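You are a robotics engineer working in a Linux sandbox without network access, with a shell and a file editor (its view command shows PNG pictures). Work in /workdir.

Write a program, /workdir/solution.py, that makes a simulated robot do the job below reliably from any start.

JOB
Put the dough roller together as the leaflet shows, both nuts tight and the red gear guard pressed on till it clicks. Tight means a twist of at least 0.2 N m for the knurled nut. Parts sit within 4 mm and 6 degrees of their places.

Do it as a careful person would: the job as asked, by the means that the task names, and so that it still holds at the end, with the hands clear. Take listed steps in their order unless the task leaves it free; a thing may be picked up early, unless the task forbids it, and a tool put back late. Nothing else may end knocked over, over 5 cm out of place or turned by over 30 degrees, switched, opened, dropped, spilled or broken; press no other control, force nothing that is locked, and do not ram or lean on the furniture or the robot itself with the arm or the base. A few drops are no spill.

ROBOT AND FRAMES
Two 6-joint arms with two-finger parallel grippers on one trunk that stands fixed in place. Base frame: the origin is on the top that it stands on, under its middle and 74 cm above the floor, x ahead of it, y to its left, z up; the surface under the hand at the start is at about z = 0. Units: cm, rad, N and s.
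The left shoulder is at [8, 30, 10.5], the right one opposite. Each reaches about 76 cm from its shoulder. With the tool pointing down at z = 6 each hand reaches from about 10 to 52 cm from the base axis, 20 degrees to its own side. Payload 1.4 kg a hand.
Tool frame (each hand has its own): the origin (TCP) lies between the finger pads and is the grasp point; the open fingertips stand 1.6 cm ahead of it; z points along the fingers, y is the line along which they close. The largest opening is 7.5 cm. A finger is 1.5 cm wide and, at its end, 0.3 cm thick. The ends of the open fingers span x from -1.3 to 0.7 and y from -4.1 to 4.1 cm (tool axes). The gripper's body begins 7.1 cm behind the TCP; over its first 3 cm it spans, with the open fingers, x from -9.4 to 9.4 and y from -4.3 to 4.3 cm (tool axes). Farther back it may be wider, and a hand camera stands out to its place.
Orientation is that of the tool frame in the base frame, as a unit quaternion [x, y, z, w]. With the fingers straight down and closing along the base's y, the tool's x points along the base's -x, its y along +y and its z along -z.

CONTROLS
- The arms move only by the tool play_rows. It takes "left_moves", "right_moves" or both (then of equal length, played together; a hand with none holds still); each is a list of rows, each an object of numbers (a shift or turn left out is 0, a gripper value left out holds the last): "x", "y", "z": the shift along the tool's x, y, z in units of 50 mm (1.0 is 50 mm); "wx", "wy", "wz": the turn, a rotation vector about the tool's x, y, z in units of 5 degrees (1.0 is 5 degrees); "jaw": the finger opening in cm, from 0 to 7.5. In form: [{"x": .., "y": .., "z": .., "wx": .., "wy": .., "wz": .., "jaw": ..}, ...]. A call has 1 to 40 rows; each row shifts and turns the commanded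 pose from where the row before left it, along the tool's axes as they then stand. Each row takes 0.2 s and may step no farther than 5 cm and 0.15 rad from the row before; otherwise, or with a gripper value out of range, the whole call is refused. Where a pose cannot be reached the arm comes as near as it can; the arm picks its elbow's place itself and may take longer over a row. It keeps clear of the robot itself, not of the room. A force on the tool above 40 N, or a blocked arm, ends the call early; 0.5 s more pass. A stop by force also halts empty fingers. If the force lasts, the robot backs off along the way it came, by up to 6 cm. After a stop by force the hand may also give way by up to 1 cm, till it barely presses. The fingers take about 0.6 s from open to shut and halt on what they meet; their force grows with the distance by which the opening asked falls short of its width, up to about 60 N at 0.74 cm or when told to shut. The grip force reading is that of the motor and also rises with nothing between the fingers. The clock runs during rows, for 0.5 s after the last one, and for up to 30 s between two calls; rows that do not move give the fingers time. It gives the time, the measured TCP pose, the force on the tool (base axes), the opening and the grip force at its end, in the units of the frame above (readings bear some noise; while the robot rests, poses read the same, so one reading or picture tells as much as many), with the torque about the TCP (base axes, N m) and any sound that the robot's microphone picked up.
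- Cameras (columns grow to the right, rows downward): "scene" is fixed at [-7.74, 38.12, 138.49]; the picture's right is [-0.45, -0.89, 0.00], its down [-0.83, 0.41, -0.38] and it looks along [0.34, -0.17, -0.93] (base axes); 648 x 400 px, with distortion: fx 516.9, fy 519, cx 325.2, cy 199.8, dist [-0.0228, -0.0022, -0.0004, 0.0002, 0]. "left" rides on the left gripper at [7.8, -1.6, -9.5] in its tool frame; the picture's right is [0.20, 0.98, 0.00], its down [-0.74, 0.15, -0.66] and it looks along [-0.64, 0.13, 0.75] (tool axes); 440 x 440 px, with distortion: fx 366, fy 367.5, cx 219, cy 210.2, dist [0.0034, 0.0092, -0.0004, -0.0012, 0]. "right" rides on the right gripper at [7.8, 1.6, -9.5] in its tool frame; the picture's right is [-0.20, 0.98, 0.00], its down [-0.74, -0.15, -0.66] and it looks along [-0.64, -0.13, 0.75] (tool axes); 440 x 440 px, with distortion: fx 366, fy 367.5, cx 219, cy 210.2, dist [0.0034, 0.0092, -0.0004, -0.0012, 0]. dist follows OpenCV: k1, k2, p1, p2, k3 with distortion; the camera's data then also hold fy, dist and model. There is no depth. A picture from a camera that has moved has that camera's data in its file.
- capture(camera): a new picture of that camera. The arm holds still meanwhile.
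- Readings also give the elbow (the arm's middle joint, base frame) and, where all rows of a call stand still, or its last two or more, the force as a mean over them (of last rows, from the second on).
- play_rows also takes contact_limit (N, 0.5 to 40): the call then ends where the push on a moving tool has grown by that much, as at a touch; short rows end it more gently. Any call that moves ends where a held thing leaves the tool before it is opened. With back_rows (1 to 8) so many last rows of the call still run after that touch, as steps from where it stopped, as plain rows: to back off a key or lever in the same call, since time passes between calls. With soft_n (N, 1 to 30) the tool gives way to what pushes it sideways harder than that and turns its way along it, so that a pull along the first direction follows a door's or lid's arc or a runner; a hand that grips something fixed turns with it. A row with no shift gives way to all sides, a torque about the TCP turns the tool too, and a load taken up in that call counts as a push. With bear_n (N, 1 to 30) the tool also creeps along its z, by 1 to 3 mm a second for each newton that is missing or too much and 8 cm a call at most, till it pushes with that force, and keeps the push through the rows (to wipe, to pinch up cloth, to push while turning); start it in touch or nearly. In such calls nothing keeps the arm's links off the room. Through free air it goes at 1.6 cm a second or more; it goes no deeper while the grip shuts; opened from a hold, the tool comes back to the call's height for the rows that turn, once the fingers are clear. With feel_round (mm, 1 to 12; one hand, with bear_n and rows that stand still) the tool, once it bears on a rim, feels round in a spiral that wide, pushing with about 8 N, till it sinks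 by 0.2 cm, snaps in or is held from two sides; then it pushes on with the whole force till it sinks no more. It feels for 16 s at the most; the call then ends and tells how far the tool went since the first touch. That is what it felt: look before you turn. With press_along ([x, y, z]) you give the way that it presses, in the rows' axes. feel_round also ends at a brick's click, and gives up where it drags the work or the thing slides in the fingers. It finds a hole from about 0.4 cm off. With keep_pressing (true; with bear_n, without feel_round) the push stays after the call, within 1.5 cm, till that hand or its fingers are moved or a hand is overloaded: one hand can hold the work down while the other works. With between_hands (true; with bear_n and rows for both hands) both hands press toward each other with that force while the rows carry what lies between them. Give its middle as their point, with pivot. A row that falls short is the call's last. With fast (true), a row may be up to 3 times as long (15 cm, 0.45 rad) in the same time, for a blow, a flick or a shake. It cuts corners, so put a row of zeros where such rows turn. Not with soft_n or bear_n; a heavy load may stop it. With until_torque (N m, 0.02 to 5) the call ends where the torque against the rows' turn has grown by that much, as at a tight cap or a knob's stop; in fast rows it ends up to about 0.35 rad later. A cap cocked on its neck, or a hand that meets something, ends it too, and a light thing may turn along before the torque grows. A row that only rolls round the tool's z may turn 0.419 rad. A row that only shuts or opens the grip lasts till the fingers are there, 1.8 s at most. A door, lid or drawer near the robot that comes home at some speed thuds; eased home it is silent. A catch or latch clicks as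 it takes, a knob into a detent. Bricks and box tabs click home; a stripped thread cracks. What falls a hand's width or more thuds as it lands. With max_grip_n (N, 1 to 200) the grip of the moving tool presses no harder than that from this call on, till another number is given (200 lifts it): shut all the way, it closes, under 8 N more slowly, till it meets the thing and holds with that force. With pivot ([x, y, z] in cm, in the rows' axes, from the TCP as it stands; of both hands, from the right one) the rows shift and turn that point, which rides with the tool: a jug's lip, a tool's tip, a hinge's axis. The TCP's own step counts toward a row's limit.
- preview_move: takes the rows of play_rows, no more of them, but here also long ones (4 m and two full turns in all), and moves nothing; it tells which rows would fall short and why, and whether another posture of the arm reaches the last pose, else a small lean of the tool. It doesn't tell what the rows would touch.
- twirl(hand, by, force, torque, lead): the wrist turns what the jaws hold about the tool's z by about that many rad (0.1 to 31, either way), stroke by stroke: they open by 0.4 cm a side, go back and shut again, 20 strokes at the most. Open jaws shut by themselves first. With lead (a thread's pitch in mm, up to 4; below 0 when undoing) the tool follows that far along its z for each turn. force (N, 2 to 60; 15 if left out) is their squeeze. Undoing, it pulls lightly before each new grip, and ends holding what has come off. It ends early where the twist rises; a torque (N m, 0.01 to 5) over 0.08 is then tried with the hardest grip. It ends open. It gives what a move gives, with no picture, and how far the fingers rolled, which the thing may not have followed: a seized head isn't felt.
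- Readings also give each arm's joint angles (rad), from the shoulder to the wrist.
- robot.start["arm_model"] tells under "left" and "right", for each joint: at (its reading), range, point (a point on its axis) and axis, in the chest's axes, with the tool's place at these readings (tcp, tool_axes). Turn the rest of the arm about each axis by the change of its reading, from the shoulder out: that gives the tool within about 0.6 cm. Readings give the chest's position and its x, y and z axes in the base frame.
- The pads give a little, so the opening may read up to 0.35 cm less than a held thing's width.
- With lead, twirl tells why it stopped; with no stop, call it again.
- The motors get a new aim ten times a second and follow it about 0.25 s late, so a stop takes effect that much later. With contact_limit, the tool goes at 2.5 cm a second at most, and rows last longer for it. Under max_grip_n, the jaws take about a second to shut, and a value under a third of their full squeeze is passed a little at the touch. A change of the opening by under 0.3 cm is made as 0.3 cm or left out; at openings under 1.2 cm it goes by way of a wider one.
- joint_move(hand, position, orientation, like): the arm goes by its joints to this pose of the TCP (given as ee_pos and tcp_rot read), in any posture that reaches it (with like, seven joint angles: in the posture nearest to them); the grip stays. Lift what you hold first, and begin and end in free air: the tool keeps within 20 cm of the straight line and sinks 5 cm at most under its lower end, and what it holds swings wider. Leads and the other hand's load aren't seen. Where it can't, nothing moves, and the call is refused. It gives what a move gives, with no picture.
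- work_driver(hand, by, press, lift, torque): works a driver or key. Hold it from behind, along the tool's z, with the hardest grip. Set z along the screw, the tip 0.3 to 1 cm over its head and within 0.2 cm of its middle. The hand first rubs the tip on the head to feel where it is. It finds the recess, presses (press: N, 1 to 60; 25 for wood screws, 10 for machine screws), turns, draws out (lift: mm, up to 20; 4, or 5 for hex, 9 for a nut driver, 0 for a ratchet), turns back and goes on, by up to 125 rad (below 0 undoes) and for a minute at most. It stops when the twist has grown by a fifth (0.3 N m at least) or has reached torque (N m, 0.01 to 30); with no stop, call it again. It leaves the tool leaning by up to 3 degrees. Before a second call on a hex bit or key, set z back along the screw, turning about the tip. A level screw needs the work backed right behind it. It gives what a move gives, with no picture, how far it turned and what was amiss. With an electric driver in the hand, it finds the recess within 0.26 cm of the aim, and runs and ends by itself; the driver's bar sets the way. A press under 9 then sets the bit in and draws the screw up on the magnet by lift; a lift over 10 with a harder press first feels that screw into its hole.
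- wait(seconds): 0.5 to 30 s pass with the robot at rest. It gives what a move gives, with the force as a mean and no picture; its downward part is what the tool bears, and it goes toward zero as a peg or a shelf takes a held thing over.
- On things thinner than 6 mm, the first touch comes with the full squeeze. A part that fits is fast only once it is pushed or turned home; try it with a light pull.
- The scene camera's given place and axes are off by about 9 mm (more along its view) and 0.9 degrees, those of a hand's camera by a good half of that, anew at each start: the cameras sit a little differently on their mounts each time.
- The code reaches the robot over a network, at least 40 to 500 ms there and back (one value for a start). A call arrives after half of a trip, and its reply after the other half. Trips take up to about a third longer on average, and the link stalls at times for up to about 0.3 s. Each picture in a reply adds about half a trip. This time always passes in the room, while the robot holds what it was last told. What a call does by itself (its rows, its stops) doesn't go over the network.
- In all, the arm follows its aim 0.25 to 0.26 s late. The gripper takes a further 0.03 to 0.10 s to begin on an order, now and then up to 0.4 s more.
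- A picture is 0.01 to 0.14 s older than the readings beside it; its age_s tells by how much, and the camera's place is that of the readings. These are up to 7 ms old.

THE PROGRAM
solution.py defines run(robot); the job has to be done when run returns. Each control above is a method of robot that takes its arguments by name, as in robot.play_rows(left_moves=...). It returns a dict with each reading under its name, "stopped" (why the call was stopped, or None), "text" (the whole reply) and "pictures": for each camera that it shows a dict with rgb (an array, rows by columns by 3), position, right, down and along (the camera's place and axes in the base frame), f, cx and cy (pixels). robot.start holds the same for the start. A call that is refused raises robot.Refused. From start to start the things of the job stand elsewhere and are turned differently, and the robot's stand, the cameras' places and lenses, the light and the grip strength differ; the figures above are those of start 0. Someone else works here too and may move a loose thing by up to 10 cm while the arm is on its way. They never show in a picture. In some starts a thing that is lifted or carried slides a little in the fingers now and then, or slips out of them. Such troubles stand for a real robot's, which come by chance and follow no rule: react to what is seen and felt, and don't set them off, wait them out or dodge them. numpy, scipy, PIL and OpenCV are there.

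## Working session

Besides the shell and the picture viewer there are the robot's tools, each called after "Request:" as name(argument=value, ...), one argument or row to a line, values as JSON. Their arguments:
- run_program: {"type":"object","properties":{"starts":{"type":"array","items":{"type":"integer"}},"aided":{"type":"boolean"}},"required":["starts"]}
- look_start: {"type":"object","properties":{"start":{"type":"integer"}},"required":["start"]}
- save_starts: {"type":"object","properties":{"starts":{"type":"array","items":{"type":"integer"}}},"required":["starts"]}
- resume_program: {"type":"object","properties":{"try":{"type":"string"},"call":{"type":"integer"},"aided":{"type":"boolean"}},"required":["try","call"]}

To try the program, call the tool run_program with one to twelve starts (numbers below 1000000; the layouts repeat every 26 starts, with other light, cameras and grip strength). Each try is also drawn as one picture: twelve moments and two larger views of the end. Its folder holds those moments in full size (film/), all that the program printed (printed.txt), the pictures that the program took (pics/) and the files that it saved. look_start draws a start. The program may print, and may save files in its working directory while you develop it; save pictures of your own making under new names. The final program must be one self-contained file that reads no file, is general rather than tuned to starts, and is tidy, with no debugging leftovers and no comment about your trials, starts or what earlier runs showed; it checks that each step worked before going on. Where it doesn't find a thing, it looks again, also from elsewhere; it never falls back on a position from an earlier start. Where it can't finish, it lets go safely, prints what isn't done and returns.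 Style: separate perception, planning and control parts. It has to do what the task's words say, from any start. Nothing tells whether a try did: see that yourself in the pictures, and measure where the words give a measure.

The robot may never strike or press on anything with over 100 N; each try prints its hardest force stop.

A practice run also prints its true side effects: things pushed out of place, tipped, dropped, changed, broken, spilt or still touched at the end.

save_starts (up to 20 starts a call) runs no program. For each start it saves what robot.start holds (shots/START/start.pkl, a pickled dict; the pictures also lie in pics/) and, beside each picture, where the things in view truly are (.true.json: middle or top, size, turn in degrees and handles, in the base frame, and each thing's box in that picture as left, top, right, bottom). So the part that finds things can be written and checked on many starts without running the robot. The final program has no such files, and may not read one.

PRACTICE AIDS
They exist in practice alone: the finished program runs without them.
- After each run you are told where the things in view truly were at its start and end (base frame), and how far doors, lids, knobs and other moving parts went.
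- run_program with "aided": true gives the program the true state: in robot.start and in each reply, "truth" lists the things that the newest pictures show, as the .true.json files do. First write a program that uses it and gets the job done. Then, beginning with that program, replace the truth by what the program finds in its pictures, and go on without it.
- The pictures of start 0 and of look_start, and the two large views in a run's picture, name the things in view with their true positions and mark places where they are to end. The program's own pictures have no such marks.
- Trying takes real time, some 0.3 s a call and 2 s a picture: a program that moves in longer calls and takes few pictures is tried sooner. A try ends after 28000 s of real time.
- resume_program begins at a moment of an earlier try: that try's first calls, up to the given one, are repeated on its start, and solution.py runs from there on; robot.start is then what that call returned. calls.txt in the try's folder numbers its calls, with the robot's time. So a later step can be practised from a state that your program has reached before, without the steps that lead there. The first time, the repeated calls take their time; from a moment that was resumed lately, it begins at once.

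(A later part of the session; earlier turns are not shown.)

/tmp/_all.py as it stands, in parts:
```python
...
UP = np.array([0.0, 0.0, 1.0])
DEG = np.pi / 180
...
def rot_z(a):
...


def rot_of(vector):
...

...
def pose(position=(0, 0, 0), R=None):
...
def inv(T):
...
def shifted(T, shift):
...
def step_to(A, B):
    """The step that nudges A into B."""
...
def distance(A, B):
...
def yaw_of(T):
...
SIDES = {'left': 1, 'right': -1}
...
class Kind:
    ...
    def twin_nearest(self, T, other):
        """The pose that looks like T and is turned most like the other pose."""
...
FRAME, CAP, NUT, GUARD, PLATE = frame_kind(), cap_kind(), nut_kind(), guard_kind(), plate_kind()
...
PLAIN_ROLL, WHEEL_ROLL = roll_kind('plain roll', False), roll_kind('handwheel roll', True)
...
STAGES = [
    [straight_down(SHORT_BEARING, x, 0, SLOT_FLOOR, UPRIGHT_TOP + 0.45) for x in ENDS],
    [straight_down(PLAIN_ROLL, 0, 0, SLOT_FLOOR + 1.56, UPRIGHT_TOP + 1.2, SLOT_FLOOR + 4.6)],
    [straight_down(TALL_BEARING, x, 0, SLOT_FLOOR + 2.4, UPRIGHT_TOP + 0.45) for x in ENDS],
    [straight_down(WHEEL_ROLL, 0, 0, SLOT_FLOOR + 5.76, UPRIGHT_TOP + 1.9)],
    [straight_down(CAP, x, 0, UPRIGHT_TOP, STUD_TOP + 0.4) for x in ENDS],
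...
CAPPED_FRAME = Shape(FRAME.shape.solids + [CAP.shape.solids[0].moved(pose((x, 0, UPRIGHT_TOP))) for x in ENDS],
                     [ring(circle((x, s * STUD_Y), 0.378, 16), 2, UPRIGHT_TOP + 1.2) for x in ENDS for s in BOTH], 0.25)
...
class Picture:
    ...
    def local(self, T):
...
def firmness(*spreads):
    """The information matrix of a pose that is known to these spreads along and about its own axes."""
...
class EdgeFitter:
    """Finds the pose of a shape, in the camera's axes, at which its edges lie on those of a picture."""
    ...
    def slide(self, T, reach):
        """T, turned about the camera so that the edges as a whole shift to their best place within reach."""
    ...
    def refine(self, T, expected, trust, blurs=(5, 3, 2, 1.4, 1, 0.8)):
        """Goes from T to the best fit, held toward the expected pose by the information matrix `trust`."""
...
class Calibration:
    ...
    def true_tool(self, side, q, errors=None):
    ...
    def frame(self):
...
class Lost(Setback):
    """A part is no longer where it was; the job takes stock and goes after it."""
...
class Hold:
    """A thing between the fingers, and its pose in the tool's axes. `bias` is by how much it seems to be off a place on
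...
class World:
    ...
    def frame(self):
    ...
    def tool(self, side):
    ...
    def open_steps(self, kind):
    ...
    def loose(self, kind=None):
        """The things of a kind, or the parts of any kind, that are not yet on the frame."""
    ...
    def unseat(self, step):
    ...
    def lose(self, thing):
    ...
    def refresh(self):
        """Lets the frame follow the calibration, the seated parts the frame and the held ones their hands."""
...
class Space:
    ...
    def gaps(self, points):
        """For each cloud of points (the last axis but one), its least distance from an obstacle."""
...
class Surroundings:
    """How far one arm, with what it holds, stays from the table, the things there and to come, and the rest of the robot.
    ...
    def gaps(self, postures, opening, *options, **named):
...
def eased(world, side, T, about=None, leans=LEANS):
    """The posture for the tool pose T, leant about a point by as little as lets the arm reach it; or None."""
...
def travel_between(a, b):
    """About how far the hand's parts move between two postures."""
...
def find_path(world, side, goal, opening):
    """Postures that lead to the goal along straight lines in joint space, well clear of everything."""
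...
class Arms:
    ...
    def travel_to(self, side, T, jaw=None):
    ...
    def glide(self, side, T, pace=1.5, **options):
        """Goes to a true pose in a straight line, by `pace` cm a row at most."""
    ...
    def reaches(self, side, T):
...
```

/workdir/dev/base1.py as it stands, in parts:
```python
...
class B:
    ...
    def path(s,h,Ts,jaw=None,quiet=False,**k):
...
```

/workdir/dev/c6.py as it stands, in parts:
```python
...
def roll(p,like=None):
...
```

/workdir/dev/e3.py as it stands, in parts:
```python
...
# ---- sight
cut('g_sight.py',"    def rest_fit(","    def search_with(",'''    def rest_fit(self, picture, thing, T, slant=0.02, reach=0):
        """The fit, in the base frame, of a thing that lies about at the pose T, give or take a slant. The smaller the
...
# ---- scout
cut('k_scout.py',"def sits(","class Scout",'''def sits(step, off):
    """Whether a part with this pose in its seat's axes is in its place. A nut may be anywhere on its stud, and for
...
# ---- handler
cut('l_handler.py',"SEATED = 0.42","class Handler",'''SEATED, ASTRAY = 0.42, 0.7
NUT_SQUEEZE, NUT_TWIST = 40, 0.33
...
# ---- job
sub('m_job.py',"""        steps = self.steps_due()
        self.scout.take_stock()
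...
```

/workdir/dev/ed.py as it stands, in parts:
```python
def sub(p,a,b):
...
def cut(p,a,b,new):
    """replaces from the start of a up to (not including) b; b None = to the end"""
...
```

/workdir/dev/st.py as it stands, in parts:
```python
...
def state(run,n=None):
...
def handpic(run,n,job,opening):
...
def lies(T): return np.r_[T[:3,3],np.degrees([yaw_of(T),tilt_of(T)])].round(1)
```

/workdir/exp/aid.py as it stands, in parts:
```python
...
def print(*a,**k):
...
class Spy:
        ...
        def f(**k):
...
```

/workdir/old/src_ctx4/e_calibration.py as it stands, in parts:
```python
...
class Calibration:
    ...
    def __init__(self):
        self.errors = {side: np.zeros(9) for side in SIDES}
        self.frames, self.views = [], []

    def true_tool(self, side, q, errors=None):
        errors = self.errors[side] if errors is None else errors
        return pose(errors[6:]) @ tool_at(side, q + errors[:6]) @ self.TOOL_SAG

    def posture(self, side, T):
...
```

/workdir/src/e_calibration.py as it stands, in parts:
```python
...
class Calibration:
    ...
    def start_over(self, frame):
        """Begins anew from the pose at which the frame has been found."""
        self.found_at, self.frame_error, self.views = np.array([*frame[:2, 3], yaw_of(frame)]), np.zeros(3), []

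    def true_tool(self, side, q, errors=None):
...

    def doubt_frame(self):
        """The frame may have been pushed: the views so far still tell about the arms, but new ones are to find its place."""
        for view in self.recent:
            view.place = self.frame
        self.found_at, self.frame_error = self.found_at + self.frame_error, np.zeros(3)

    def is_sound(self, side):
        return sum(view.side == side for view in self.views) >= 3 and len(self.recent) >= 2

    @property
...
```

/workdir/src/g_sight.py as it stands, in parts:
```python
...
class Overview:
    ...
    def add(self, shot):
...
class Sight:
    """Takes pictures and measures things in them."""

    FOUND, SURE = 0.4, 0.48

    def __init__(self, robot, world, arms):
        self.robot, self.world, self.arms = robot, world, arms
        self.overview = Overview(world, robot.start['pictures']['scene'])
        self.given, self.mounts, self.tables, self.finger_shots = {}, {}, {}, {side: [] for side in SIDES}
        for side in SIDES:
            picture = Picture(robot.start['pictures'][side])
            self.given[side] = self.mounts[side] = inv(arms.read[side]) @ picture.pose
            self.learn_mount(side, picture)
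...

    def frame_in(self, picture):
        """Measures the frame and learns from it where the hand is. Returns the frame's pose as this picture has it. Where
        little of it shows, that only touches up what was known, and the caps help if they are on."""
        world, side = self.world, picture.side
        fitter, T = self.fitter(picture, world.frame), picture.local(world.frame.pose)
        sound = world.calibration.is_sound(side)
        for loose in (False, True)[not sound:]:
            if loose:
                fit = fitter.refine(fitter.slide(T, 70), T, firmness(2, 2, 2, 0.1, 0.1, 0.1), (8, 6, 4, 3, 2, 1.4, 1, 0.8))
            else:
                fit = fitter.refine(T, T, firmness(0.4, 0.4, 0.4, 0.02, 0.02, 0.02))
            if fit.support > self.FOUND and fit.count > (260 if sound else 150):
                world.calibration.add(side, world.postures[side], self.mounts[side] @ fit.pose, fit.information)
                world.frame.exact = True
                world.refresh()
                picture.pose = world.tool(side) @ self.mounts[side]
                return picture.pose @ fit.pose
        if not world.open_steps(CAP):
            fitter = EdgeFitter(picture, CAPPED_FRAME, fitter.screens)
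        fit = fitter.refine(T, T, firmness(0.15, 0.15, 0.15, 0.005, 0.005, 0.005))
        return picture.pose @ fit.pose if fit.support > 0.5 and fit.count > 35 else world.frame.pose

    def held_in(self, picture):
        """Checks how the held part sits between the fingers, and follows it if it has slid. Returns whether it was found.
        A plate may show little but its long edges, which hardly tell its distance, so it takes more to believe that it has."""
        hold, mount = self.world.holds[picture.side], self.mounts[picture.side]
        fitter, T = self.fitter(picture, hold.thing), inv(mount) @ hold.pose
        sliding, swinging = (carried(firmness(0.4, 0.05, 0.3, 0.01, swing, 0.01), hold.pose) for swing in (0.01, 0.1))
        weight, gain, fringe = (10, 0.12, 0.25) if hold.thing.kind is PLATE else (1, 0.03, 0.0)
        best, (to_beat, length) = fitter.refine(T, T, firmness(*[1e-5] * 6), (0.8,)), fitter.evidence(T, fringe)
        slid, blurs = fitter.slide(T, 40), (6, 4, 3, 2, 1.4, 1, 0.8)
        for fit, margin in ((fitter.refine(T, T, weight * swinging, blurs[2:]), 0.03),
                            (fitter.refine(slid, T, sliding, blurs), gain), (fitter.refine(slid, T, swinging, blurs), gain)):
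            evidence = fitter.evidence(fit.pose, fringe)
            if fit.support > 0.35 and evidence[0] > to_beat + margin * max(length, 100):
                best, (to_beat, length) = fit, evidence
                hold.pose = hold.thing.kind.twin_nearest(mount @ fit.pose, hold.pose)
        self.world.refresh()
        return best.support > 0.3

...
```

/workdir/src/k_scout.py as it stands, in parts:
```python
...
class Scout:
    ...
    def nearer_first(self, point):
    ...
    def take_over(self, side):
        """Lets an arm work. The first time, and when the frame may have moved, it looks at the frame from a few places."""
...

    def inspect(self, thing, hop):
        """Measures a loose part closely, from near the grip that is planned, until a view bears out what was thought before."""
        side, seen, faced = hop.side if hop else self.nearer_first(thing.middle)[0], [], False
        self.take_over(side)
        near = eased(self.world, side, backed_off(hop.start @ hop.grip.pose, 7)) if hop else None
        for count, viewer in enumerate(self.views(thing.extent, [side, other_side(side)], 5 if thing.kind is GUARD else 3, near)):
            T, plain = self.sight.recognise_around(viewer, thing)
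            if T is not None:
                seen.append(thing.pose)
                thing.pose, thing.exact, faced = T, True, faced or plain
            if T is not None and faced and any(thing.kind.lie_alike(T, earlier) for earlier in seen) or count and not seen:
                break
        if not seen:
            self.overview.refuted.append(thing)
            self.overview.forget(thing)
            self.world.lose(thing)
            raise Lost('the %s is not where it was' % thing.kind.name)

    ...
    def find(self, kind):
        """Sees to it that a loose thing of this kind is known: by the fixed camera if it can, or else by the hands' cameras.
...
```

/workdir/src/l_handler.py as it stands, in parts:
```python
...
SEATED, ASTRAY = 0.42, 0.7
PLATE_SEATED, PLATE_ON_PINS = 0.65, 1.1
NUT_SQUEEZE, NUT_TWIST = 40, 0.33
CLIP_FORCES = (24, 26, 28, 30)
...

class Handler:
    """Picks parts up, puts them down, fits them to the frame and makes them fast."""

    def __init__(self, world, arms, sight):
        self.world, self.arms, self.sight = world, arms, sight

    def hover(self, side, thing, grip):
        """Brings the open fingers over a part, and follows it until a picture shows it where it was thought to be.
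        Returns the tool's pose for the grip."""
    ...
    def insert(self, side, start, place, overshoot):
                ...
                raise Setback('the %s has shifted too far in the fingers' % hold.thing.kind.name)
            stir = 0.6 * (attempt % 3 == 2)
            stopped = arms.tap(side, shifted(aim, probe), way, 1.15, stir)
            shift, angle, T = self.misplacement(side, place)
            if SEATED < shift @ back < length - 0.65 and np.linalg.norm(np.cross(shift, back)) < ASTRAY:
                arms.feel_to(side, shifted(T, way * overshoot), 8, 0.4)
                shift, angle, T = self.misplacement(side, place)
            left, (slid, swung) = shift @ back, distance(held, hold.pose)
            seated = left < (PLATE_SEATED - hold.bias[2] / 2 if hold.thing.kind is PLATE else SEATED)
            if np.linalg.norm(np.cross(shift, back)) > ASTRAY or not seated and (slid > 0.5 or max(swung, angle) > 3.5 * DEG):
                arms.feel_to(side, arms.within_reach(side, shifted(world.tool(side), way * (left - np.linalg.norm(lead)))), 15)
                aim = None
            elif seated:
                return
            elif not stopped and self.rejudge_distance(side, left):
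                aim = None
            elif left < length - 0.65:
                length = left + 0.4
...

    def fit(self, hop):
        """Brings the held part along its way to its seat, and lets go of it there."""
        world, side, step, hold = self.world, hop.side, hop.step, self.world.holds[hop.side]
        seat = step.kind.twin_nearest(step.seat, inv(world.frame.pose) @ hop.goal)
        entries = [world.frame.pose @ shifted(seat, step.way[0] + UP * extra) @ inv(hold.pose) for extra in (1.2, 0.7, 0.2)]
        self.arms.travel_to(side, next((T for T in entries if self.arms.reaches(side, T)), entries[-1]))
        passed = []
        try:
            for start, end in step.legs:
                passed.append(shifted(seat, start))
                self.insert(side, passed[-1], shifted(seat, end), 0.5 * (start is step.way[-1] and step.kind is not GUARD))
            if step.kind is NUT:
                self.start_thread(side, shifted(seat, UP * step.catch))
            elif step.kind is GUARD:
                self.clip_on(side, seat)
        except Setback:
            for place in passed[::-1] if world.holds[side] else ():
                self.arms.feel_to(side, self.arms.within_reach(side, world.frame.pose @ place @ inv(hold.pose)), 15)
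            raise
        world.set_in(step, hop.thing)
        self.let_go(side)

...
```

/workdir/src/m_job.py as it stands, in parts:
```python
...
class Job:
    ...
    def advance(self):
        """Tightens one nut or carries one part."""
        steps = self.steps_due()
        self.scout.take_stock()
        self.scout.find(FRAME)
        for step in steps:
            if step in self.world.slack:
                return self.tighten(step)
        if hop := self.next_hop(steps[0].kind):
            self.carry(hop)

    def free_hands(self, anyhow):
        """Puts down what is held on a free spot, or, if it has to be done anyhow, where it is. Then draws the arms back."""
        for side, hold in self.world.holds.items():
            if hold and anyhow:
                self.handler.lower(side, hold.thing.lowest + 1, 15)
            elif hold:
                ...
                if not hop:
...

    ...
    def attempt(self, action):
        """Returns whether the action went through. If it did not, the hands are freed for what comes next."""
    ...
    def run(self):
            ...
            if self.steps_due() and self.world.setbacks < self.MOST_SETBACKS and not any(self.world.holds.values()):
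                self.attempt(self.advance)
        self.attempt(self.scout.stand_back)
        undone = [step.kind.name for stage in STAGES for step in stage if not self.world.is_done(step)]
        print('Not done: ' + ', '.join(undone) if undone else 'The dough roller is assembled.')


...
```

```bash
cd /workdir/dev; cat > _t.py <<'E'
from st import *
run='048_start2016'
job=state(run,185); w=job.world; side='left'
print('right',w.calibration.errors['right'][:6]/DEG, w.calibration.errors['right'][6:])
step=STAGES[1][0]; roll=w.loose(PLAIN_ROLL)[0]
hp=[1.22,0,0.64,-177.18,-0.2,31.58]
H=pose(hp[:3],rot_of(np.radians(hp[3:]))); w.holds[side]=Hold(roll,H,4.0); w.openings[side]=3.95
w.postures[side]=handpic(run,197,job,3.95).q; w.refresh()
print('arrived',handpic(run,202,job,3.95).q.round(2))
for extra in (1.2,3.2):
  T=w.frame.pose@shifted(step.seat,step.way[0]+UP*extra)@inv(H)
  goal=eased(w,side,T); path=find_path(w,side,goal,3.95); ar=Surroundings(w,side)
  print(extra,'goal',goal.round(2),len(path))
  qs=np.vstack([np.linspace(a,b,int(travel_between(a,b)/2)+2)[1:] for a,b in zip([w.postures[side],*path],path)])
  for q in qs[-14:]:
    P=inv(w.frame.pose)@w.calibration.true_tool(side,q)@H
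    print(lies(P),ar.gaps(q[None],3.95).round(2))
E
python _t.py; cat ../src/d_edges.py | sed -n 95,243p
```

```text
right [-0.412  0.465 -0.211 -0.04  -0.833  2.19 ] [-0.136 -0.197  0.017]
arrived [ 1.03  0.4   1.23  1.19  1.53 -0.06]
1.2 goal [ 1.02  0.42  1.24  1.18  1.54 -0.03] 3
[  3.8 -18.8  14.2  26.3   5. ] [3.]
[  3.  -17.   14.3  23.7   4.5] [3.]
[  2.3 -15.2  14.4  21.1   4. ] [3.]
[  1.7 -13.3  14.6  18.4   3.5] [3.]
[  1.2 -11.5  14.7  15.8   3. ] [3.]
[ 0.8 -9.6 14.9 13.2  2.5] [2.33]
[ 0.4 -7.7 15.  10.5  2. ] [1.95]
[ 0.2 -5.7 15.2  7.9  1.5] [1.3]
[ 0.  -3.8 15.3  5.3  1. ] [1.05]
[-0.  -1.9 15.4  2.6  0.5] [1.06]
[ 0.   0.  15.6  0.   0. ] [1.39]
[-0.  -0.  14.9 -0.   0. ] [1.19]
[-0.  -0.  14.3 -0.   0. ] [1.19]
[ 0.   0.  13.6  0.   0. ] [0.74]
3.2 goal [ 1.02  0.43  1.14  1.27  1.54 -0.03] 4
[  1.6 -19.4  18.8  20.9  10. ] [3.]
[  1.  -17.4  18.6  18.8   9. ] [3.]
[  0.6 -15.5  18.5  16.7   8. ] [3.]
[  0.2 -13.5  18.4  14.6   7. ] [3.]
[ -0.1 -11.5  18.2  12.5   6. ] [3.]
[-0.3 -9.6 18.1 10.5  5. ] [3.]
[-0.5 -7.6 18.   8.4  4. ] [2.43]
[-0.5 -5.7 17.9  6.3  3. ] [1.86]
[-0.4 -3.8 17.8  4.2  2. ] [1.78]
[-0.2 -1.9 17.7  2.1  1. ] [1.95]
[ 0.   0.  17.6 -0.   0. ] [2.05]
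[-0.  -0.  16.9  0.   0. ] [1.94]
[-0.  -0.  16.3  0.   0. ] [1.47]
[ 0.  -0.  15.6  0.   0. ] [1.39]
def firmness(*spreads):
    """The information matrix of a pose that is known to these spreads along and about its own axes."""
    return np.diag(1 / np.array(spreads, float) ** 2)


def carried(information, D):
    """The information about a pose T, as information about the pose T @ D."""
    R, (x, y, z) = D[:3, :3], D[:3, 3]
    A = np.block([[R, np.array([[0, -z, y], [z, 0, -x], [-y, x, 0]]) @ R], [np.zeros((3, 3)), R]])
    return A.T @ information @ A


@dataclass
class Fit:
    pose: np.ndarray
    support: float = 0.0
    count: int = 0
    information: np.ndarray = field(default_factory=lambda: np.zeros((6, 6)))


class EdgeFitter:
    """Finds the pose of a shape, in the camera's axes, at which its edges lie on those of a picture."""

    def __init__(self, picture, shape, screens=(), keep=None):
        self.picture, self.shape, self.screens, self.keep = picture, shape, screens, keep

    def in_view(self, T):
        index = self.shape.seen_from(inv(T)[:3, 3])
        points = apply(T, self.shape.points[index])
        index = self.unscreened(T, index[(points[:, 2] > 2) & self.picture.shows(self.picture.pixels(points))], 0.1)
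        return self.keep(self, T, index) if self.keep else index

    def unscreened(self, T, index, slack, grow=0.0):
        for screen, place in self.screens:
            local = inv(place)
            index = index[~screen.hides(local[:3, 3], apply(local @ T, self.shape.points[index]), slack, grow)]
        return index

    def layout(self, T, index):
        """The pixels of the edge points, and the directions across their edges."""
        points = apply(T, self.shape.points[index])
        pixels = self.picture.pixels(points)
        along = unit(self.picture.pixels(points + 0.01 * self.shape.tangents[index] @ T[:3, :3].T) - pixels)
        return pixels, along[:, ::-1] * [-1, 1]

    def offsets(self, pixels, across, blur):
        """For each edge point, how far off the picture's edge lies, and how sure that is."""
        picture, reach = self.picture, max(2.5, 2.5 * blur)
        steps = np.arange(-reach, reach + 0.01, 0.5 if blur < 3 else 1.0)
        probes = pixels[:, None] + steps[None, :, None] * across[:, None]
        gx, gy = sampled(picture.slope_x, probes), sampled(picture.slope_y, probes)
        nx, ny = across[:, None, :1], across[:, None, 1:]
        slope, skew = np.linalg.norm(gx * nx + gy * ny, axis=-1), np.linalg.norm(gy * nx - gx * ny, axis=-1)
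        point, k = np.nonzero((slope[:, 1:-1] > slope[:, :-2]) & (slope[:, 1:-1] >= slope[:, 2:]))
        before, peak, after = slope[point, k], slope[point, k + 1], slope[point, k + 2]
        at = steps[k + 1] + (steps[1] - steps[0]) * (before - after) / np.minimum(2 * (before - 2 * peak + after), -1e-6)
        found = pixels[point] + at[:, None] * across[point]
        weight = saturated(np.maximum(0, peak - 2 * skew[point, k + 1]) / sampled(picture.grain, probes)[point, k + 1])
        weight *= np.exp(-0.5 * (at / blur) ** 2) * picture.shows(found)
        if blur <= 2 and len(point):
            rival = cKDTree(pixels).query(found)[1]
            nearest = np.abs(((found - pixels[rival]) * across[rival]).sum(1))
            weight *= np.exp(-2 * np.maximum(0, np.abs(at) - nearest) ** 2)
        total = np.bincount(point, weight, len(pixels))
        return np.bincount(point, weight * at, len(pixels)) / (total + 1e-9), total / (total + 0.15)

    def jacobian(self, T, index, across):
        points = apply(T, self.shape.points[index])
        scaled = across * self.picture.focal / points[:, 2:]
        shift = np.c_[scaled, -(scaled * points[:, :2]).sum(1) / points[:, 2]] @ T[:3, :3]
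        return np.c_[shift, np.cross(self.shape.points[index], shift)]

    def slide(self, T, reach):
        """T, turned about the camera so that the edges as a whole shift to their best place within reach."""
        index = self.in_view(T)
        if len(index) < 10:
            return T
        pixels, across = self.layout(T, index)
        bins = np.round(np.arctan2(across[:, 1], across[:, 0]) / np.pi * 8).astype(int) % 8
        score = np.zeros((2 * reach + 1, 2 * reach + 1), np.float32)
        padded = [np.pad(edges, reach) for edges in self.picture.edge_maps]
        for (column, row), k in zip(np.round(pixels).astype(int), bins):
            score += padded[k][row:row + 2 * reach + 1, column:column + 2 * reach + 1]
        shift = np.array(np.unravel_index(score.argmax(), score.shape)[::-1]) - reach
        before, after = unit(self.picture.rays([pixels.mean(0), pixels.mean(0) + shift]))
        return pose(R=rot_of(np.cross(before, after))) @ T

    def evidence(self, T, fringe):
        """How much of the shape's edges the picture bears out beyond chance, and how much of them there is to see.
        Edges that fall together count once, so a pose gains nothing by laying several on one strong line, and those
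        within a fringe round something nearer do not count."""
        index = self.unscreened(T, self.in_view(T), 2, fringe)
        if len(index) < 10:
            return 0.0, 0.0
        pixels, across = self.layout(T, index)
        share = 1 / np.exp(-cdist(pixels, pixels, 'sqeuclidean') / 4.5).sum(1)
        return share @ (self.offsets(pixels, across, 0.8)[1] - 0.3), share.sum()

    def refine(self, T, expected, trust, blurs=(5, 3, 2, 1.4, 1, 0.8)):
        """Goes from T to the best fit, held toward the expected pose by the information matrix `trust`."""
        fit = Fit(T)
        for blur in blurs:
            index = self.in_view(T)
            if len(index) < 10:
                return Fit(T)
            for _ in range(3):
                pixels, across = self.layout(T, index)
                offset, sure = self.offsets(pixels, across, blur)
                J = self.jacobian(T, index, across)
                weighted = J * (sure / blur ** 2 / 4)[:, None]
                information = weighted.T @ J
                T = nudged(T, np.linalg.solve(information + trust, weighted.T @ offset + trust @ step_to(T, expected)))
            fit = Fit(T, sure.mean(), len(index), information)
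        return fit


def finger_outline(fitter, T, index):
    """Of the fingers' edge points, those on the outline of their front part."""
    pixels, across = fitter.layout(T, index)
    eye, free = inv(T)[:3, 3], np.zeros(len(index), bool)
    for s in (-1, 1):
        free |= fitter.shape.cast(eye, fitter.picture.rays(pixels + s * across) @ T[:3, :3])[1] < 0
    return index[free & (pixels[:, 1] < 345) & (fitter.shape.points[index, 2] > -4.6)]


MOUNT_TRUST = firmness(0.3, 0.3, 0.6, 0.006, 0.006, 0.006)


def finger_fit(picture, given, opening, guess):
    """The tool's pose in the axes of its own camera, from the fingers in a picture. The camera may sit nearer to them
    or farther off than guessed."""
    fitter, fits = EdgeFitter(picture, fingers(round(opening, 2)), keep=finger_outline), []
    weak = carried(MOUNT_TRUST, inv(given)) / 4
    for nearer in (0, 0.8, -0.8, 1.6, -1.6, 2.4, -2.4):
        if not fits or fits[-1].support < 0.7:
            start = fitter.slide(inv(guess @ pose(nearer * Z)), 40)
            fits.append(fitter.refine(start, inv(given), weak, (8, 5, 3, 2, 1.4, 1, 0.8)))
    return max(fits, key=lambda fit: fit.support)


def find_mount(given, fits):
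    """The camera's true pose on the tool, from its given pose and several finger fits."""
    total, pull = MOUNT_TRUST.copy(), np.zeros(6)
    for fit in fits:
        if fit.support > 0.6:
            information = carried(fit.information, inv(fit.pose))
            total += information
            pull += (information + MOUNT_TRUST / 4) @ step_to(given, inv(fit.pose))
    return nudged(given, np.linalg.solve(total, pull))
```

```bash
cd /workdir/dev; cat > _t.py <<'E'
from st import *
for run in sorted(os.path.basename(d) for d in glob.glob('/workdir/runs/04[58]_*')):
    job=state(run,185 if '2016' in run else 400); c=job.world.calibration
    print(run,*[f"| {s[0]} n{sum(v.side==s for v in c.views)} foot {c.errors[s][6:].round(1)} mount {step_to(job.sight.given[s],job.sight.mounts[s])[:3].round(2)}" for s in SIDES])
E
python _t.py; cat ed.py; cat ../mk.sh
```

```text
045_start109 | l n15 foot [-0.4 -0.   0. ] mount [ 0.27 -0.63  1.04] | r n3 foot [-0.7 -0.2  0. ] mount [ 0.01  0.02 -0.3 ]
045_start135 | l n17 foot [-0.6 -0.2  0.1] mount [-0.14  0.36 -0.69] | r n3 foot [-0.8  0.  -0. ] mount [ 0.06  0.31 -0.16]
045_start153 | l n0 foot [0. 0. 0.] mount [-0.24 -0.7  -0.06] | r n23 foot [ 0.1 -0.   0.1] mount [-0.12 -0.35 -0.65]
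045_start179 | l n3 foot [-0.3 -0.1  0. ] mount [ 0.2  -0.25  0.5 ] | r n18 foot [0.  0.1 0.1] mount [-0.16 -0.3   1.04]
045_start187 | l n17 foot [-0.6 -0.2  0.1] mount [-0.17  0.13 -0.81] | r n3 foot [-0.8  0.   0. ] mount [ 0.1  -0.4  -0.09]
045_start58 | l n17 foot [-1.2  0.1 -0. ] mount [-0.18 -0.45  0.59] | r n3 foot [ 1.  -0.1 -0. ] mount [-0.04  0.01  0.49]
045_start62 | l n16 foot [-0.4  0.1  0.1] mount [-0.17  0.32  0.21] | r n8 foot [ 0.1 -0.1  0. ] mount [-0.02 -0.49 -0.57]
045_start66 | l n13 foot [-1.3  0.2  0.1] mount [ 0.53  0.22 -0.73] | r n20 foot [-0.1 -0.2  0.1] mount [-0.08 -0.52  0.3 ]
045_start67 | l n22 foot [ 1.2 -0.3 -0.3] mount [0.02 0.   0.79] | r n0 foot [ 0.  0. -0.] mount [-0.55 -0.06 -0.85]
048_start2011 | l n0 foot [0. 0. 0.] mount [0.32 0.1  0.46] | r n19 foot [-0.9 -0.1  0.2] mount [-0.27  0.19  0.61]
048_start2012 | l n23 foot [-0.6 -0.   0.1] mount [-0.04 -0.37 -1.37] | r n5 foot [0.  0.  0.1] mount [-0.54 -0.07 -0.34]
048_start2013 | l n21 foot [ 0.   0.  -0.2] mount [-0.55 -0.25 -0.4 ] | r n0 foot [0. 0. 0.] mount [-0.46 -0.39 -0.43]
048_start2014 | l n22 foot [-0.  -0.1 -0.1] mount [-0.05 -0.09 -0.36] | r n4 foot [-0.7 -0.   0.1] mount [ 0.08 -0.27 -0.95]
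048_start2015 | l n23 foot [ 0.5 -0.1 -0. ] mount [-0.38 -0.11 -0.18] | r n0 foot [-0. -0.  0.] mount [0.09 0.44 0.21]
048_start2016 | l n5 foot [-1.8 -0.2  0. ] mount [-0.27 -0.1   0.62] | r n12 foot [-0.1 -0.2  0. ] mount [ 0.42 -0.16  0.19]
048_start2017 | l n22 foot [ 1.  -0.2 -0.3] mount [-0.23 -0.46  0.61] | r n0 foot [-0.  0.  0.] mount [-0.24 -0.7  -0.77]
048_start2018 | l n18 foot [-0.3 -0.  -0.1] mount [ 0.78 -0.37  0.71] | r n5 foot [-0.8 -0.2  0.1] mount [-0.38 -0.03 -0.  ]
048_start2028 | l n21 foot [ 1.1 -0.2 -0.1] mount [0.14 0.18 0.23] | r n7 foot [-0.5 -0.   0. ] mount [0.15 0.4  0.27]
def sub(p,a,b):
    p='/workdir/'+(p if '/' in p else 'src/'+p); s=open(p).read(); assert s.count(a)==1,(p,a,s.count(a)); open(p,'w').write(s.replace(a,b))
def cut(p,a,b,new):
    """replaces from the start of a up to (not including) b; b None = to the end"""
    p='/workdir/'+(p if '/' in p else 'src/'+p); s=open(p).read(); assert s.count(a)==1,(p,a,s.count(a)); i=s.index(a); j=len(s) if b is None else s.index(b,i); open(p,'w').write(s[:i]+new+s[j:])
#!/bin/sh
# mk.sh [final]: builds solution.py from src (with the dev spy unless "final")
cd /workdir
if [ "$1" = final ]; then cat src/*.py > solution.py; else cat src/*.py exp/aid.py > solution.py; fi
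python -c "import solution" && wc -l solution.py
```

```bash
cd /workdir/dev; cat > _e.py <<'E'
from ed import *
# calibration
sub('e_calibration.py','''    def doubt_frame(self):
        """The frame may have been pushed: the views so far still tell about the arms, but new ones are to find its place."""
        for view in self.recent:
            view.place = self.frame
        self.found_at, self.frame_error = self.found_at + self.frame_error, np.zeros(3)

    def is_sound(self, side):
        return sum(view.side == side for view in self.views) >= 3 and len(self.recent) >= 2
''','''    def doubt_frame(self, seen_at=None):
        """The frame may have been pushed: the views so far still tell about the arms, but new ones are to find its place."""
        for view in self.recent:
            view.place = self.frame
        self.expect_frame(self.frame if seen_at is None else seen_at)

    def knows(self, side):
        return sum(view.side == side for view in self.views) >= 3

    def is_sound(self, side):
        return self.knows(side) and len(self.recent) >= 2
''')
sub('e_calibration.py','''        self.found_at, self.frame_error, self.views = np.array([*frame[:2, 3], yaw_of(frame)]), np.zeros(3), []
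''','''        self.views = []
        self.expect_frame(frame)

    def expect_frame(self, frame):
        self.found_at, self.frame_error = np.array([*frame[:2, 3], yaw_of(frame)]), np.zeros(3)
''')
cut('g_sight.py','    def frame_in(self, picture):','    def held_in(','''    def frame_fits(self, fitter, T, side):
        """Fits of the frame, from its expected pose T outward, each with the support that it takes to be believed."""
        calibration = self.world.calibration
        if calibration.is_sound(side):
            yield fitter.refine(T, T, firmness(0.4, 0.4, 0.4, 0.02, 0.02, 0.02)), self.FOUND
        for yaw in (0, 12, -12, 24, -24) if calibration.knows(side) and not calibration.is_sound(side) else (0,):
            start, blurs = T @ pose(R=rot_z(yaw * DEG)), (8, 6, 4, 3, 2, 1.4, 1, 0.8)
            yield fitter.refine(fitter.slide(start, 70), start, firmness(2, 2, 2, 0.1, 0.1, 0.1), blurs), self.MOVED if yaw else self.FOUND

    def learn_from(self, picture, fit):
        """Learns from a fit of the frame where the hand is or, if that is known, where the frame has been pushed to."""
        world, side, calibration = self.world, picture.side, self.world.calibration
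        shift, turn = distance(picture.pose @ fit.pose, world.frame.pose)
        if calibration.knows(side) and fit.support > self.MOVED and (shift > 2 or turn > 7 * DEG):
            calibration.doubt_frame(picture.pose @ fit.pose)
        calibration.add(side, world.postures[side], self.mounts[side] @ fit.pose, fit.information)
        world.frame.exact = True
        world.refresh()
        picture.pose = world.tool(side) @ self.mounts[side]

    def frame_in(self, picture):
        """Measures the frame and learns from it. Returns the frame's pose as this picture has it. Where little of it
        shows, that only touches up what was known, and the caps help if they are on."""
        world, side, supports = self.world, picture.side, []
        fitter, T = self.fitter(picture, world.frame), picture.local(world.frame.pose)
        for fit, needed in self.frame_fits(fitter, T, side):
            if fit.support > needed and fit.count > (260 if world.calibration.is_sound(side) else 150):
                self.learn_from(picture, fit)
                return picture.pose @ fit.pose
            supports.append(fit.support)
        if not world.open_steps(CAP):
            fitter = EdgeFitter(picture, CAPPED_FRAME, fitter.screens)
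        fit = fitter.refine(T, T, firmness(0.15, 0.15, 0.15, 0.005, 0.005, 0.005))
        if world.holds[side] and fit.count > 150 and max(fit.support, *supports) < self.GONE:
            raise Lost('the frame is not where it was')
        return picture.pose @ fit.pose if fit.support > 0.5 and fit.count > 35 else world.frame.pose

''')
sub('g_sight.py','    FOUND, SURE = 0.4, 0.48\n','    GONE, FOUND, SURE, MOVED = 0.28, 0.4, 0.48, 0.52\n')
sub('k_scout.py','''    def inspect(self, thing, hop):''','''    def get_bearings(self):
        """Has both arms look at the frame while it is bare; once parts hide it, it is easily mistaken."""
        for side in () if self.world.calibration.views else self.nearer_first(self.world.frame.middle)[::-1]:
            self.take_over(side)

    def inspect(self, thing, hop):''')
sub('m_job.py','''        self.scout.find(FRAME)
''','''        self.scout.find(FRAME)
        self.scout.get_bearings()
''')
sub('m_job.py','''                self.attempt(self.advance)
''','''                self.attempt(self.advance)
                self.heed_pop()
''')
sub('m_job.py','''    def free_hands(self, anyhow):''','''    def heed_pop(self):
        """A pop tells that the guard has come off its clip again."""
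        for step in list(self.world.seated):
            if step.kind is GUARD and 'pop' in self.arms.sounds:
                self.world.lose(self.world.unseat(step))

    def free_hands(self, anyhow):''')
sub('l_handler.py','PLATE_SEATED, PLATE_ON_PINS = 0.65, 1.1\n','PLATE_SEATED, PLATE_ON_PINS, ROLL_GUIDED = 0.65, 1.1, 1.1\n')
sub('l_handler.py','''            seated = left < (PLATE_SEATED - hold.bias[2] / 2 if hold.thing.kind is PLATE else SEATED)
''','''            seated = left < near_enough(hold, attempt)
''')
sub('l_handler.py','''class Handler:''','''def near_enough(hold, attempt):
    """How far short of its place a part may be let go. If the hand gets no lower, the plain roll's bearings guide it home."""
    if hold.thing.kind is PLATE:
        return PLATE_SEATED - hold.bias[2] / 2
    return ROLL_GUIDED if hold.thing.kind is PLAIN_ROLL and attempt > 3 else SEATED


class Handler:''')
cut('l_handler.py','    def fit(self, hop):','        passed = []','''    def bring_over(self, side, place):
        """Brings the held part just over a place in the frame's axes. A roll weighs the arm down, so it comes in higher up."""
        arms, hold = self.arms, self.world.holds[side]
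        over = [shifted(self.world.frame.pose @ place @ inv(hold.pose), UP * extra) for extra in (4.2, 2.7, 1.2, 0.7, 0.2)]
        high, low = ([T for T in some if arms.reaches(side, T)] for some in (over[:2], over[2:]))
        if high and low and hold.thing.kind in (PLAIN_ROLL, WHEEL_ROLL):
            arms.travel_to(side, high[0])
            arms.glide(side, low[0])
        else:
            arms.travel_to(side, low[0] if low else over[-1])

    def fit(self, hop):
        """Brings the held part along its way to its seat, and lets go of it there."""
        world, side, step, hold = self.world, hop.side, hop.step, self.world.holds[hop.side]
        seat = step.kind.twin_nearest(step.seat, inv(world.frame.pose) @ hop.goal)
        self.bring_over(side, shifted(seat, step.way[0]))
''')
E
python _e.py; cd ..; ./mk.sh; cd dev; cat > _t.py <<'E'
from st import *
import time
run='048_start2016'
job=state(run,277); w=job.world; S=job.sight
print('sound',w.calibration.is_sound('right'),w.calibration.knows('right'),lies(w.frame.pose))
for n in (280,282,284,286):
    p=handpic(run,n,job,7.5); w.postures['right']=p.q; t=time.time()
    print(n,[(round(f.support,2),f.count) for f,_ in S.frame_fits(S.fitter(p,w.frame),p.local(w.frame.pose),'right')],round(time.time()-t,1))
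    print('  ->',lies(S.frame_in(p)),lies(w.frame.pose),w.calibration.is_sound('right'),w.calibration.errors['right'][6:].round(2))
job=state(run,185); w=job.world; S=job.sight; roll=w.loose(PLAIN_ROLL)[0]
hp=[1.22,0,0.64,-177.18,-0.2,31.58]; w.holds['left']=Hold(roll,pose(hp[:3],rot_of(np.radians(hp[3:]))),4.0); roll.exact=True; w.openings['left']=3.95
for n in (202,204,206,208):
    p=handpic(run,n,job,3.95); w.postures['left']=p.q; w.refresh()
    try: print(n,lies(S.frame_in(p)),lies(w.frame.pose))
    except Setback as e: print(n,e)
E
python _t.py
```

```text
3002 solution.py
sound False True [ 26.   -4.8   0.  118.9   0. ]
280 [(np.float64(0.17), 939), (np.float64(0.65), 878), (np.float64(0.11), 799), (np.float64(0.52), 913), (np.float64(0.11), 961)] 0.9
  -> [ 23.6  -5.7  -0.  140.9   0.3] [ 23.6  -5.8   0.  140.8   0. ] False [-0.15 -0.2   0.02]
282 [(np.float64(0.67), 885), (np.float64(0.26), 1068), (np.float64(0.67), 885), (np.float64(0.13), 1042), (np.float64(0.18), 846)] 0.9
  -> [ 23.6  -5.7   0.  140.7   0.1] [ 23.6  -5.7   0.  140.7   0. ] True [-0.15 -0.2   0.02]
284 [(np.float64(0.67), 1075), (np.float64(0.67), 1075)] 0.4
  -> [ 23.6  -5.7   0.1 140.7   0.1] [ 23.6  -5.7   0.  140.7   0. ] True [-0.14 -0.18  0.01]
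286 [(np.float64(0.63), 728), (np.float64(0.63), 728)] 0.4
  -> [ 23.6  -5.7   0.1 140.8   0. ] [ 23.6  -5.7   0.  140.7   0. ] True [-0.14 -0.18  0.01]
202 [ 22.9  -6.2   0.  121.5   0.9] [ 23.   -6.2   0.  121.5   0. ]
204 [ 20.6  -6.5   0.4 128.9   4.6] [ 21.9  -6.1   0.  127.5   0. ]
206 [ 20.6  -6.5   0.  132.1   0.7] [ 21.   -6.5   0.  130.6   0. ]
208 [ 21.2  -6.3  -0.  132.5   0.2] [ 21.4  -6.2   0.  130.3   0. ]
```

```bash
cd /workdir; ls sabotage.txt 2>&1; cp -r src old/src_049
```

```text
ls: cannot access 'sabotage.txt': No such file or directory
```

Request:
run_program(
  starts=[2042,2043,2019,2020,2021,2022],
)

```text
start 2042: the program ran to its end; ended at 1209 s after 549 calls; force stops 0; side effects: none; picture: runs/049_start2042/film.png
truly, at the start (base frame, cm): roller frame middle [25.4, -3.8, 6.9], turned 118.0 degrees; tall bearing middle [29.7, -31.6, 2.1], turned 108.0 degrees; bearing cap middle [49.5, -9.2, 0.6], turned 125.0 degrees; short bearing middle [44.3, -20.3, 1.2], turned 109.0 degrees; tall bearing middle [29.9, -39.2, 2.1], turned 77.0 degrees; bearing cap middle [28.1, -22.4, 0.6], turned 110.0 degrees; plain roll middle [34.2, 23.5, 4.6], turned -99.0 degrees; handwheel roll middle [43.4, 24.4, 4.6], turned -99.0 degrees; feed plate middle [43.2, -44.0, 1.6], turned -58.0 degrees; feed plate middle [53.4, -27.9, 2.1], turned 0.0 degrees; knurled nut middle [47.3, 4.0, 0.9], turned 61.0 degrees; knurled nut middle [42.5, -1.7, 0.9], turned 34.0 degrees; gear guard middle [60.1, 6.9, 6.0], turned 110.0 degrees; roll rest middle [38.9, 23.9, 2.4], turned -99.0 degrees; plate rest middle [46.5, -33.2, 0.6], turned -81.0 degrees; leaflet middle [76.0, -6.9, 13.3], turned -93.0 degrees
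truly, at the end (base frame, cm): roller frame middle [25.4, -3.8, 6.9], turned 118.0 degrees; tall bearing middle [22.6, 1.3, 9.0], turned 117.0 degrees; bearing cap middle [22.6, 1.3, 11.8], turned 119.0 degrees; bearing cap middle [29.4, -11.2, 11.8], turned 119.0 degrees; handwheel roll middle [26.6, -6.2, 10.3], turned 118.0 degrees; feed plate middle [31.8, -1.8, 8.3], turned -62.0 degrees; feed plate middle [20.2, -8.1, 8.3], turned 119.0 degrees; knurled nut middle [24.8, 2.5, 13.2], turned 5.0 degrees; knurled nut middle [31.5, -10.0, 13.2], turned 21.0 degrees; gear guard middle [21.1, 4.0, 7.4], turned 118.0 degrees; plate rest middle [46.5, -33.2, 0.6], turned -82.0 degrees

start 2043: the program ran to its end; ended at 1232 s after 541 calls; force stops 0; side effects: none; picture: runs/049_start2043/film.png
truly, at the start (base frame, cm): roller frame middle [35.8, 28.2, 6.9], turned -90.0 degrees; short bearing middle [49.6, 18.3, 1.2], turned 85.0 degrees; tall bearing middle [16.2, -3.6, 2.1], turned 177.0 degrees; bearing cap middle [19.5, 15.3, 0.6], turned 4.0 degrees; short bearing middle [27.7, 8.9, 1.2], turned -82.0 degrees; tall bearing middle [22.7, 5.1, 2.1], turned 13.0 degrees; bearing cap middle [23.7, -14.9, 0.6], turned 136.0 degrees; plain roll middle [43.5, 54.8, 4.6], turned -107.0 degrees; handwheel roll middle [52.8, 54.3, 4.6], turned -107.0 degrees; feed plate middle [37.5, -16.9, 0.9], turned 157.0 degrees; feed plate middle [54.1, -6.1, 2.1], turned -76.0 degrees; knurled nut middle [34.4, 53.4, 0.9], turned -3.0 degrees; knurled nut middle [32.7, 48.5, 0.9], turned -89.0 degrees; gear guard middle [19.3, 53.8, 6.0], turned -160.0 degrees; rolling pin middle [66.6, -33.0, 2.8], turned 0.0 degrees; roll rest middle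 [48.2, 54.4, 2.4], turned -107.0 degrees
truly, at the end (base frame, cm): roller frame middle [35.8, 28.2, 6.9], turned -90.0 degrees; tall bearing middle [35.9, 36.7, 9.0], turned -90.0 degrees; bearing cap middle [35.8, 36.6, 11.8], turned 90.0 degrees; bearing cap middle [35.8, 22.4, 11.8], turned -89.0 degrees; plain roll middle [35.8, 28.5, 6.1], turned -90.0 degrees; handwheel roll middle [35.8, 30.6, 10.3], turned -90.0 degrees; feed plate middle [29.2, 29.6, 8.3], turned -90.0 degrees; feed plate middle [42.4, 29.4, 8.3], turned 90.0 degrees; knurled nut middle [33.3, 22.4, 13.2], turned -26.0 degrees; knurled nut middle [33.3, 36.6, 13.2], turned 172.0 degrees; gear guard middle [35.8, 19.3, 7.4], turned -90.0 degrees; roll rest middle [47.4, 54.5, 2.4], turned -107.0 degrees

start 2019: the program ran to its end; ended at 1266 s after 540 calls; force stops 0; side effects: none; picture: runs/049_start2019/film.png
truly, at the start (base frame, cm): roller frame middle [32.9, 33.4, 6.9], turned -92.0 degrees; short bearing middle [41.8, 1.0, 1.2], turned -162.0 degrees; tall bearing middle [20.2, 33.2, 2.1], turned -78.0 degrees; bearing cap middle [18.7, 9.2, 0.6], turned -179.0 degrees; short bearing middle [40.4, 18.0, 1.2], turned -111.0 degrees; tall bearing middle [48.1, 0.8, 2.1], turned -61.0 degrees; bearing cap middle [20.1, -11.3, 0.6], turned 136.0 degrees; plain roll middle [29.0, 67.5, 4.6], turned -97.0 degrees; handwheel roll middle [38.2, 68.7, 4.6], turned -97.0 degrees; feed plate middle [32.8, 10.1, 0.9], turned 91.0 degrees; feed plate middle [50.6, 26.5, 0.9], turned -67.0 degrees; knurled nut middle [39.7, 48.8, 0.9], turned 123.0 degrees; knurled nut middle [48.8, 45.4, 0.9], turned 108.0 degrees; gear guard middle [11.2, 63.8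, 6.0], turned 106.0 degrees; plate rest middle [44.6, 10.0, 0.6], turned -90.0 degrees; rolling pin middle [66.6, -23.0, 2.8], turned 0.0 degrees
truly, at the end (base frame, cm): roller frame middle [32.9, 33.4, 6.9], turned -92.0 degrees; bearing cap middle [33.1, 41.8, 11.8], turned -92.0 degrees; bearing cap middle [32.6, 27.6, 11.8], turned -92.0 degrees; plain roll middle [32.9, 33.4, 6.1], turned -92.0 degrees; handwheel roll middle [33.1, 36.0, 10.3], turned -92.0 degrees; feed plate middle [39.6, 34.4, 8.3], turned 88.0 degrees; feed plate middle [26.3, 34.8, 8.3], turned 88.0 degrees; knurled nut middle [30.7, 41.8, 13.2], turned 126.0 degrees; knurled nut middle [30.2, 27.6, 13.2], turned 117.0 degrees; gear guard middle [32.6, 24.5, 7.4], turned -92.0 degrees; roll rest middle [33.5, 67.8, 2.4], turned -96.0 degrees

start 2020: the program ran to its end; ended at 1555 s after 562 calls; force stops 0; side effects: none; picture: runs/049_start2020/film.png
truly, at the start (base frame, cm): roller frame middle [28.6, -21.2, 6.9], turned -90.0 degrees; short bearing middle [45.3, -16.8, 1.2], turned 137.0 degrees; tall bearing middle [44.6, -57.6, 2.1], turned 162.0 degrees; bearing cap middle [12.9, -15.7, 0.6], turned -96.0 degrees; short bearing middle [16.2, -37.6, 1.2], turned 69.0 degrees; tall bearing middle [26.7, -67.3, 2.1], turned -2.0 degrees; bearing cap middle [13.0, -68.0, 0.6], turned 23.0 degrees; plain roll middle [43.0, 1.8, 4.6], turned -73.0 degrees; handwheel roll middle [50.9, 6.7, 4.6], turned -73.0 degrees; feed plate middle [37.1, -46.0, 2.0], turned -24.0 degrees; feed plate middle [55.2, -47.0, 1.7], turned 143.0 degrees; knurled nut middle [10.2, -2.1, 0.9], turned -150.0 degrees; knurled nut middle [29.2, -5.5, 0.9], turned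 131.0 degrees; gear guard middle [21.9, 6.7, 6.0], turned 133.0 degrees; roll rest middle [47.1, 4.2, 2.4], turned -73.0 degrees; plate rest middle [43.0, -42.6, 0.6], turned -84.0 degrees
truly, at the end (base frame, cm): roller frame middle [28.6, -21.2, 6.9], turned -90.0 degrees; tall bearing middle [28.6, -27.2, 9.0], turned 90.0 degrees; bearing cap middle [28.6, -12.9, 11.8], turned -90.0 degrees; tall bearing middle [28.6, -12.8, 9.0], turned 90.0 degrees; bearing cap middle [28.5, -27.1, 11.8], turned 89.0 degrees; plain roll middle [28.7, -21.2, 6.1], turned -90.0 degrees; handwheel roll middle [28.7, -18.6, 10.3], turned -90.0 degrees; feed plate middle [35.2, -19.9, 8.3], turned 90.0 degrees; feed plate middle [22.1, -20.1, 8.3], turned 90.0 degrees; knurled nut middle [26.1, -12.9, 13.2], turned 174.0 degrees; knurled nut middle [26.1, -27.1, 13.2], turned 127.0 degrees; gear guard middle [28.6, -30.1, 7.4], turned -90.0 degrees; plate rest middle [43.0, -42.6, 0.6], turned -84.0 degrees

start 2021: the program ran to its end; ended at 1421 s after 675 calls; force stops 0; side effects: none; picture: runs/049_start2021/film.png
truly, at the start (base frame, cm): roller frame middle [44.7, 25.0, 6.9], turned 85.0 degrees; short bearing middle [44.3, -3.9, 1.2], turned 175.0 degrees; tall bearing middle [29.8, 18.1, 2.1], turned 149.0 degrees; bearing cap middle [29.5, 5.1, 0.6], turned 175.0 degrees; short bearing middle [30.3, -8.8, 1.2], turned -135.0 degrees; tall bearing middle [20.9, 21.7, 2.1], turned 31.0 degrees; bearing cap middle [20.7, -6.3, 0.6], turned 87.0 degrees; plain roll middle [67.9, 14.8, 4.6], turned -162.0 degrees; handwheel roll middle [72.8, 6.9, 4.6], turned -162.0 degrees; feed plate middle [6.0, 13.4, 1.8], turned 8.0 degrees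; feed plate middle [19.6, -3.4, 1.9], turned 64.0 degrees; knurled nut middle [60.7, -17.9, 0.9], turned 91.0 degrees; knurled nut middle [74.5, 25.0, 0.9], turned 69.0 degrees; gear guard middle [45.2, 7.9, 6.0], turned 32.0 degrees; leaflet middle [40.0, -33.8, 13.3], turned -176.0 degrees; roll rest middle [70.3, 10.7, 2.4], turned -162.0 degrees
truly, at the end (base frame, cm): roller frame middle [44.7, 25.0, 6.9], turned 85.0 degrees; bearing cap middle [45.2, 30.8, 11.8], turned -95.0 degrees; tall bearing middle [44.1, 16.7, 9.0], turned 85.0 degrees; bearing cap middle [44.0, 16.8, 11.8], turned 85.0 degrees; plain roll middle [44.8, 24.7, 6.1], turned 85.0 degrees; handwheel roll middle [44.6, 22.8, 10.3], turned 86.0 degrees; feed plate middle [51.2, 23.1, 8.3], turned 86.0 degrees; feed plate middle [38.1, 24.4, 8.3], turned -95.0 degrees; knurled nut middle [47.7, 30.6, 13.2], turned 143.0 degrees; knurled nut middle [46.5, 16.5, 13.2], turned 28.0 degrees; gear guard middle [45.5, 33.9, 7.4], turned 85.0 degrees; leaflet middle [40.0, -33.8, 13.3], turned -176.0 degrees

start 2022: the program ran to its end; ended at 1862 s after 718 calls; force stops 0; side effects: none; picture: runs/049_start2022/film.png
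truly, at the start (base frame, cm): roller frame middle [20.4, -12.0, 6.9], turned 10.0 degrees; tall bearing middle [13.2, -61.4, 2.1], turned 38.0 degrees; bearing cap middle [31.5, -59.6, 0.6], turned -33.0 degrees; short bearing middle [30.7, -29.9, 1.2], turned -55.0 degrees; tall bearing middle [26.9, -42.6, 2.1], turned -58.0 degrees; bearing cap middle [51.7, -53.7, 0.6], turned 92.0 degrees; plain roll middle [36.3, 15.9, 4.6], turned -94.0 degrees; handwheel roll middle [45.4, 17.4, 4.6], turned -94.0 degrees; feed plate middle [51.2, -30.5, 1.5], turned 88.0 degrees; feed plate middle [53.4, -45.5, 1.6], turned -9.0 degrees; knurled nut middle [49.8, -17.7, 0.9], turned 72.0 degrees; knurled nut middle [13.7, 20.5, 0.9], turned -20.0 degrees; gear guard middle [18.6, 3.4, 6.0], turned -72.0 degrees; roll rest middle [41.0, 16.6, 2.4], turned -94.0 degrees; plate rest middle [41.4, -40.7, 0.6], turned -90.0 degrees
truly, at the end (base frame, cm): roller frame middle [20.4, -12.0, 6.9], turned 10.0 degrees; short bearing middle [12.1, -13.5, 5.7], turned 10.0 degrees; tall bearing middle [26.2, -11.1, 9.0], turned -170.0 degrees; bearing cap middle [26.2, -11.0, 11.8], turned -170.0 degrees; tall bearing middle [12.1, -13.5, 9.0], turned 10.0 degrees; bearing cap middle [12.3, -13.5, 11.8], turned -170.0 degrees; plain roll middle [20.3, -12.1, 6.1], turned 10.0 degrees; handwheel roll middle [17.8, -12.5, 10.3], turned 10.0 degrees; feed plate middle [20.3, -18.7, 8.3], turned -171.0 degrees; feed plate middle [17.9, -5.7, 8.3], turned 10.0 degrees; knurled nut middle [26.6, -13.5, 13.2], turned 75.0 degrees; knurled nut middle [12.6, -15.9, 13.2], turned 34.0 degrees; gear guard middle [29.2, -10.5, 7.4], turned 9.0 degrees; plate rest middle [41.4, -40.7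, 0.6], turned -90.0 degrees
```

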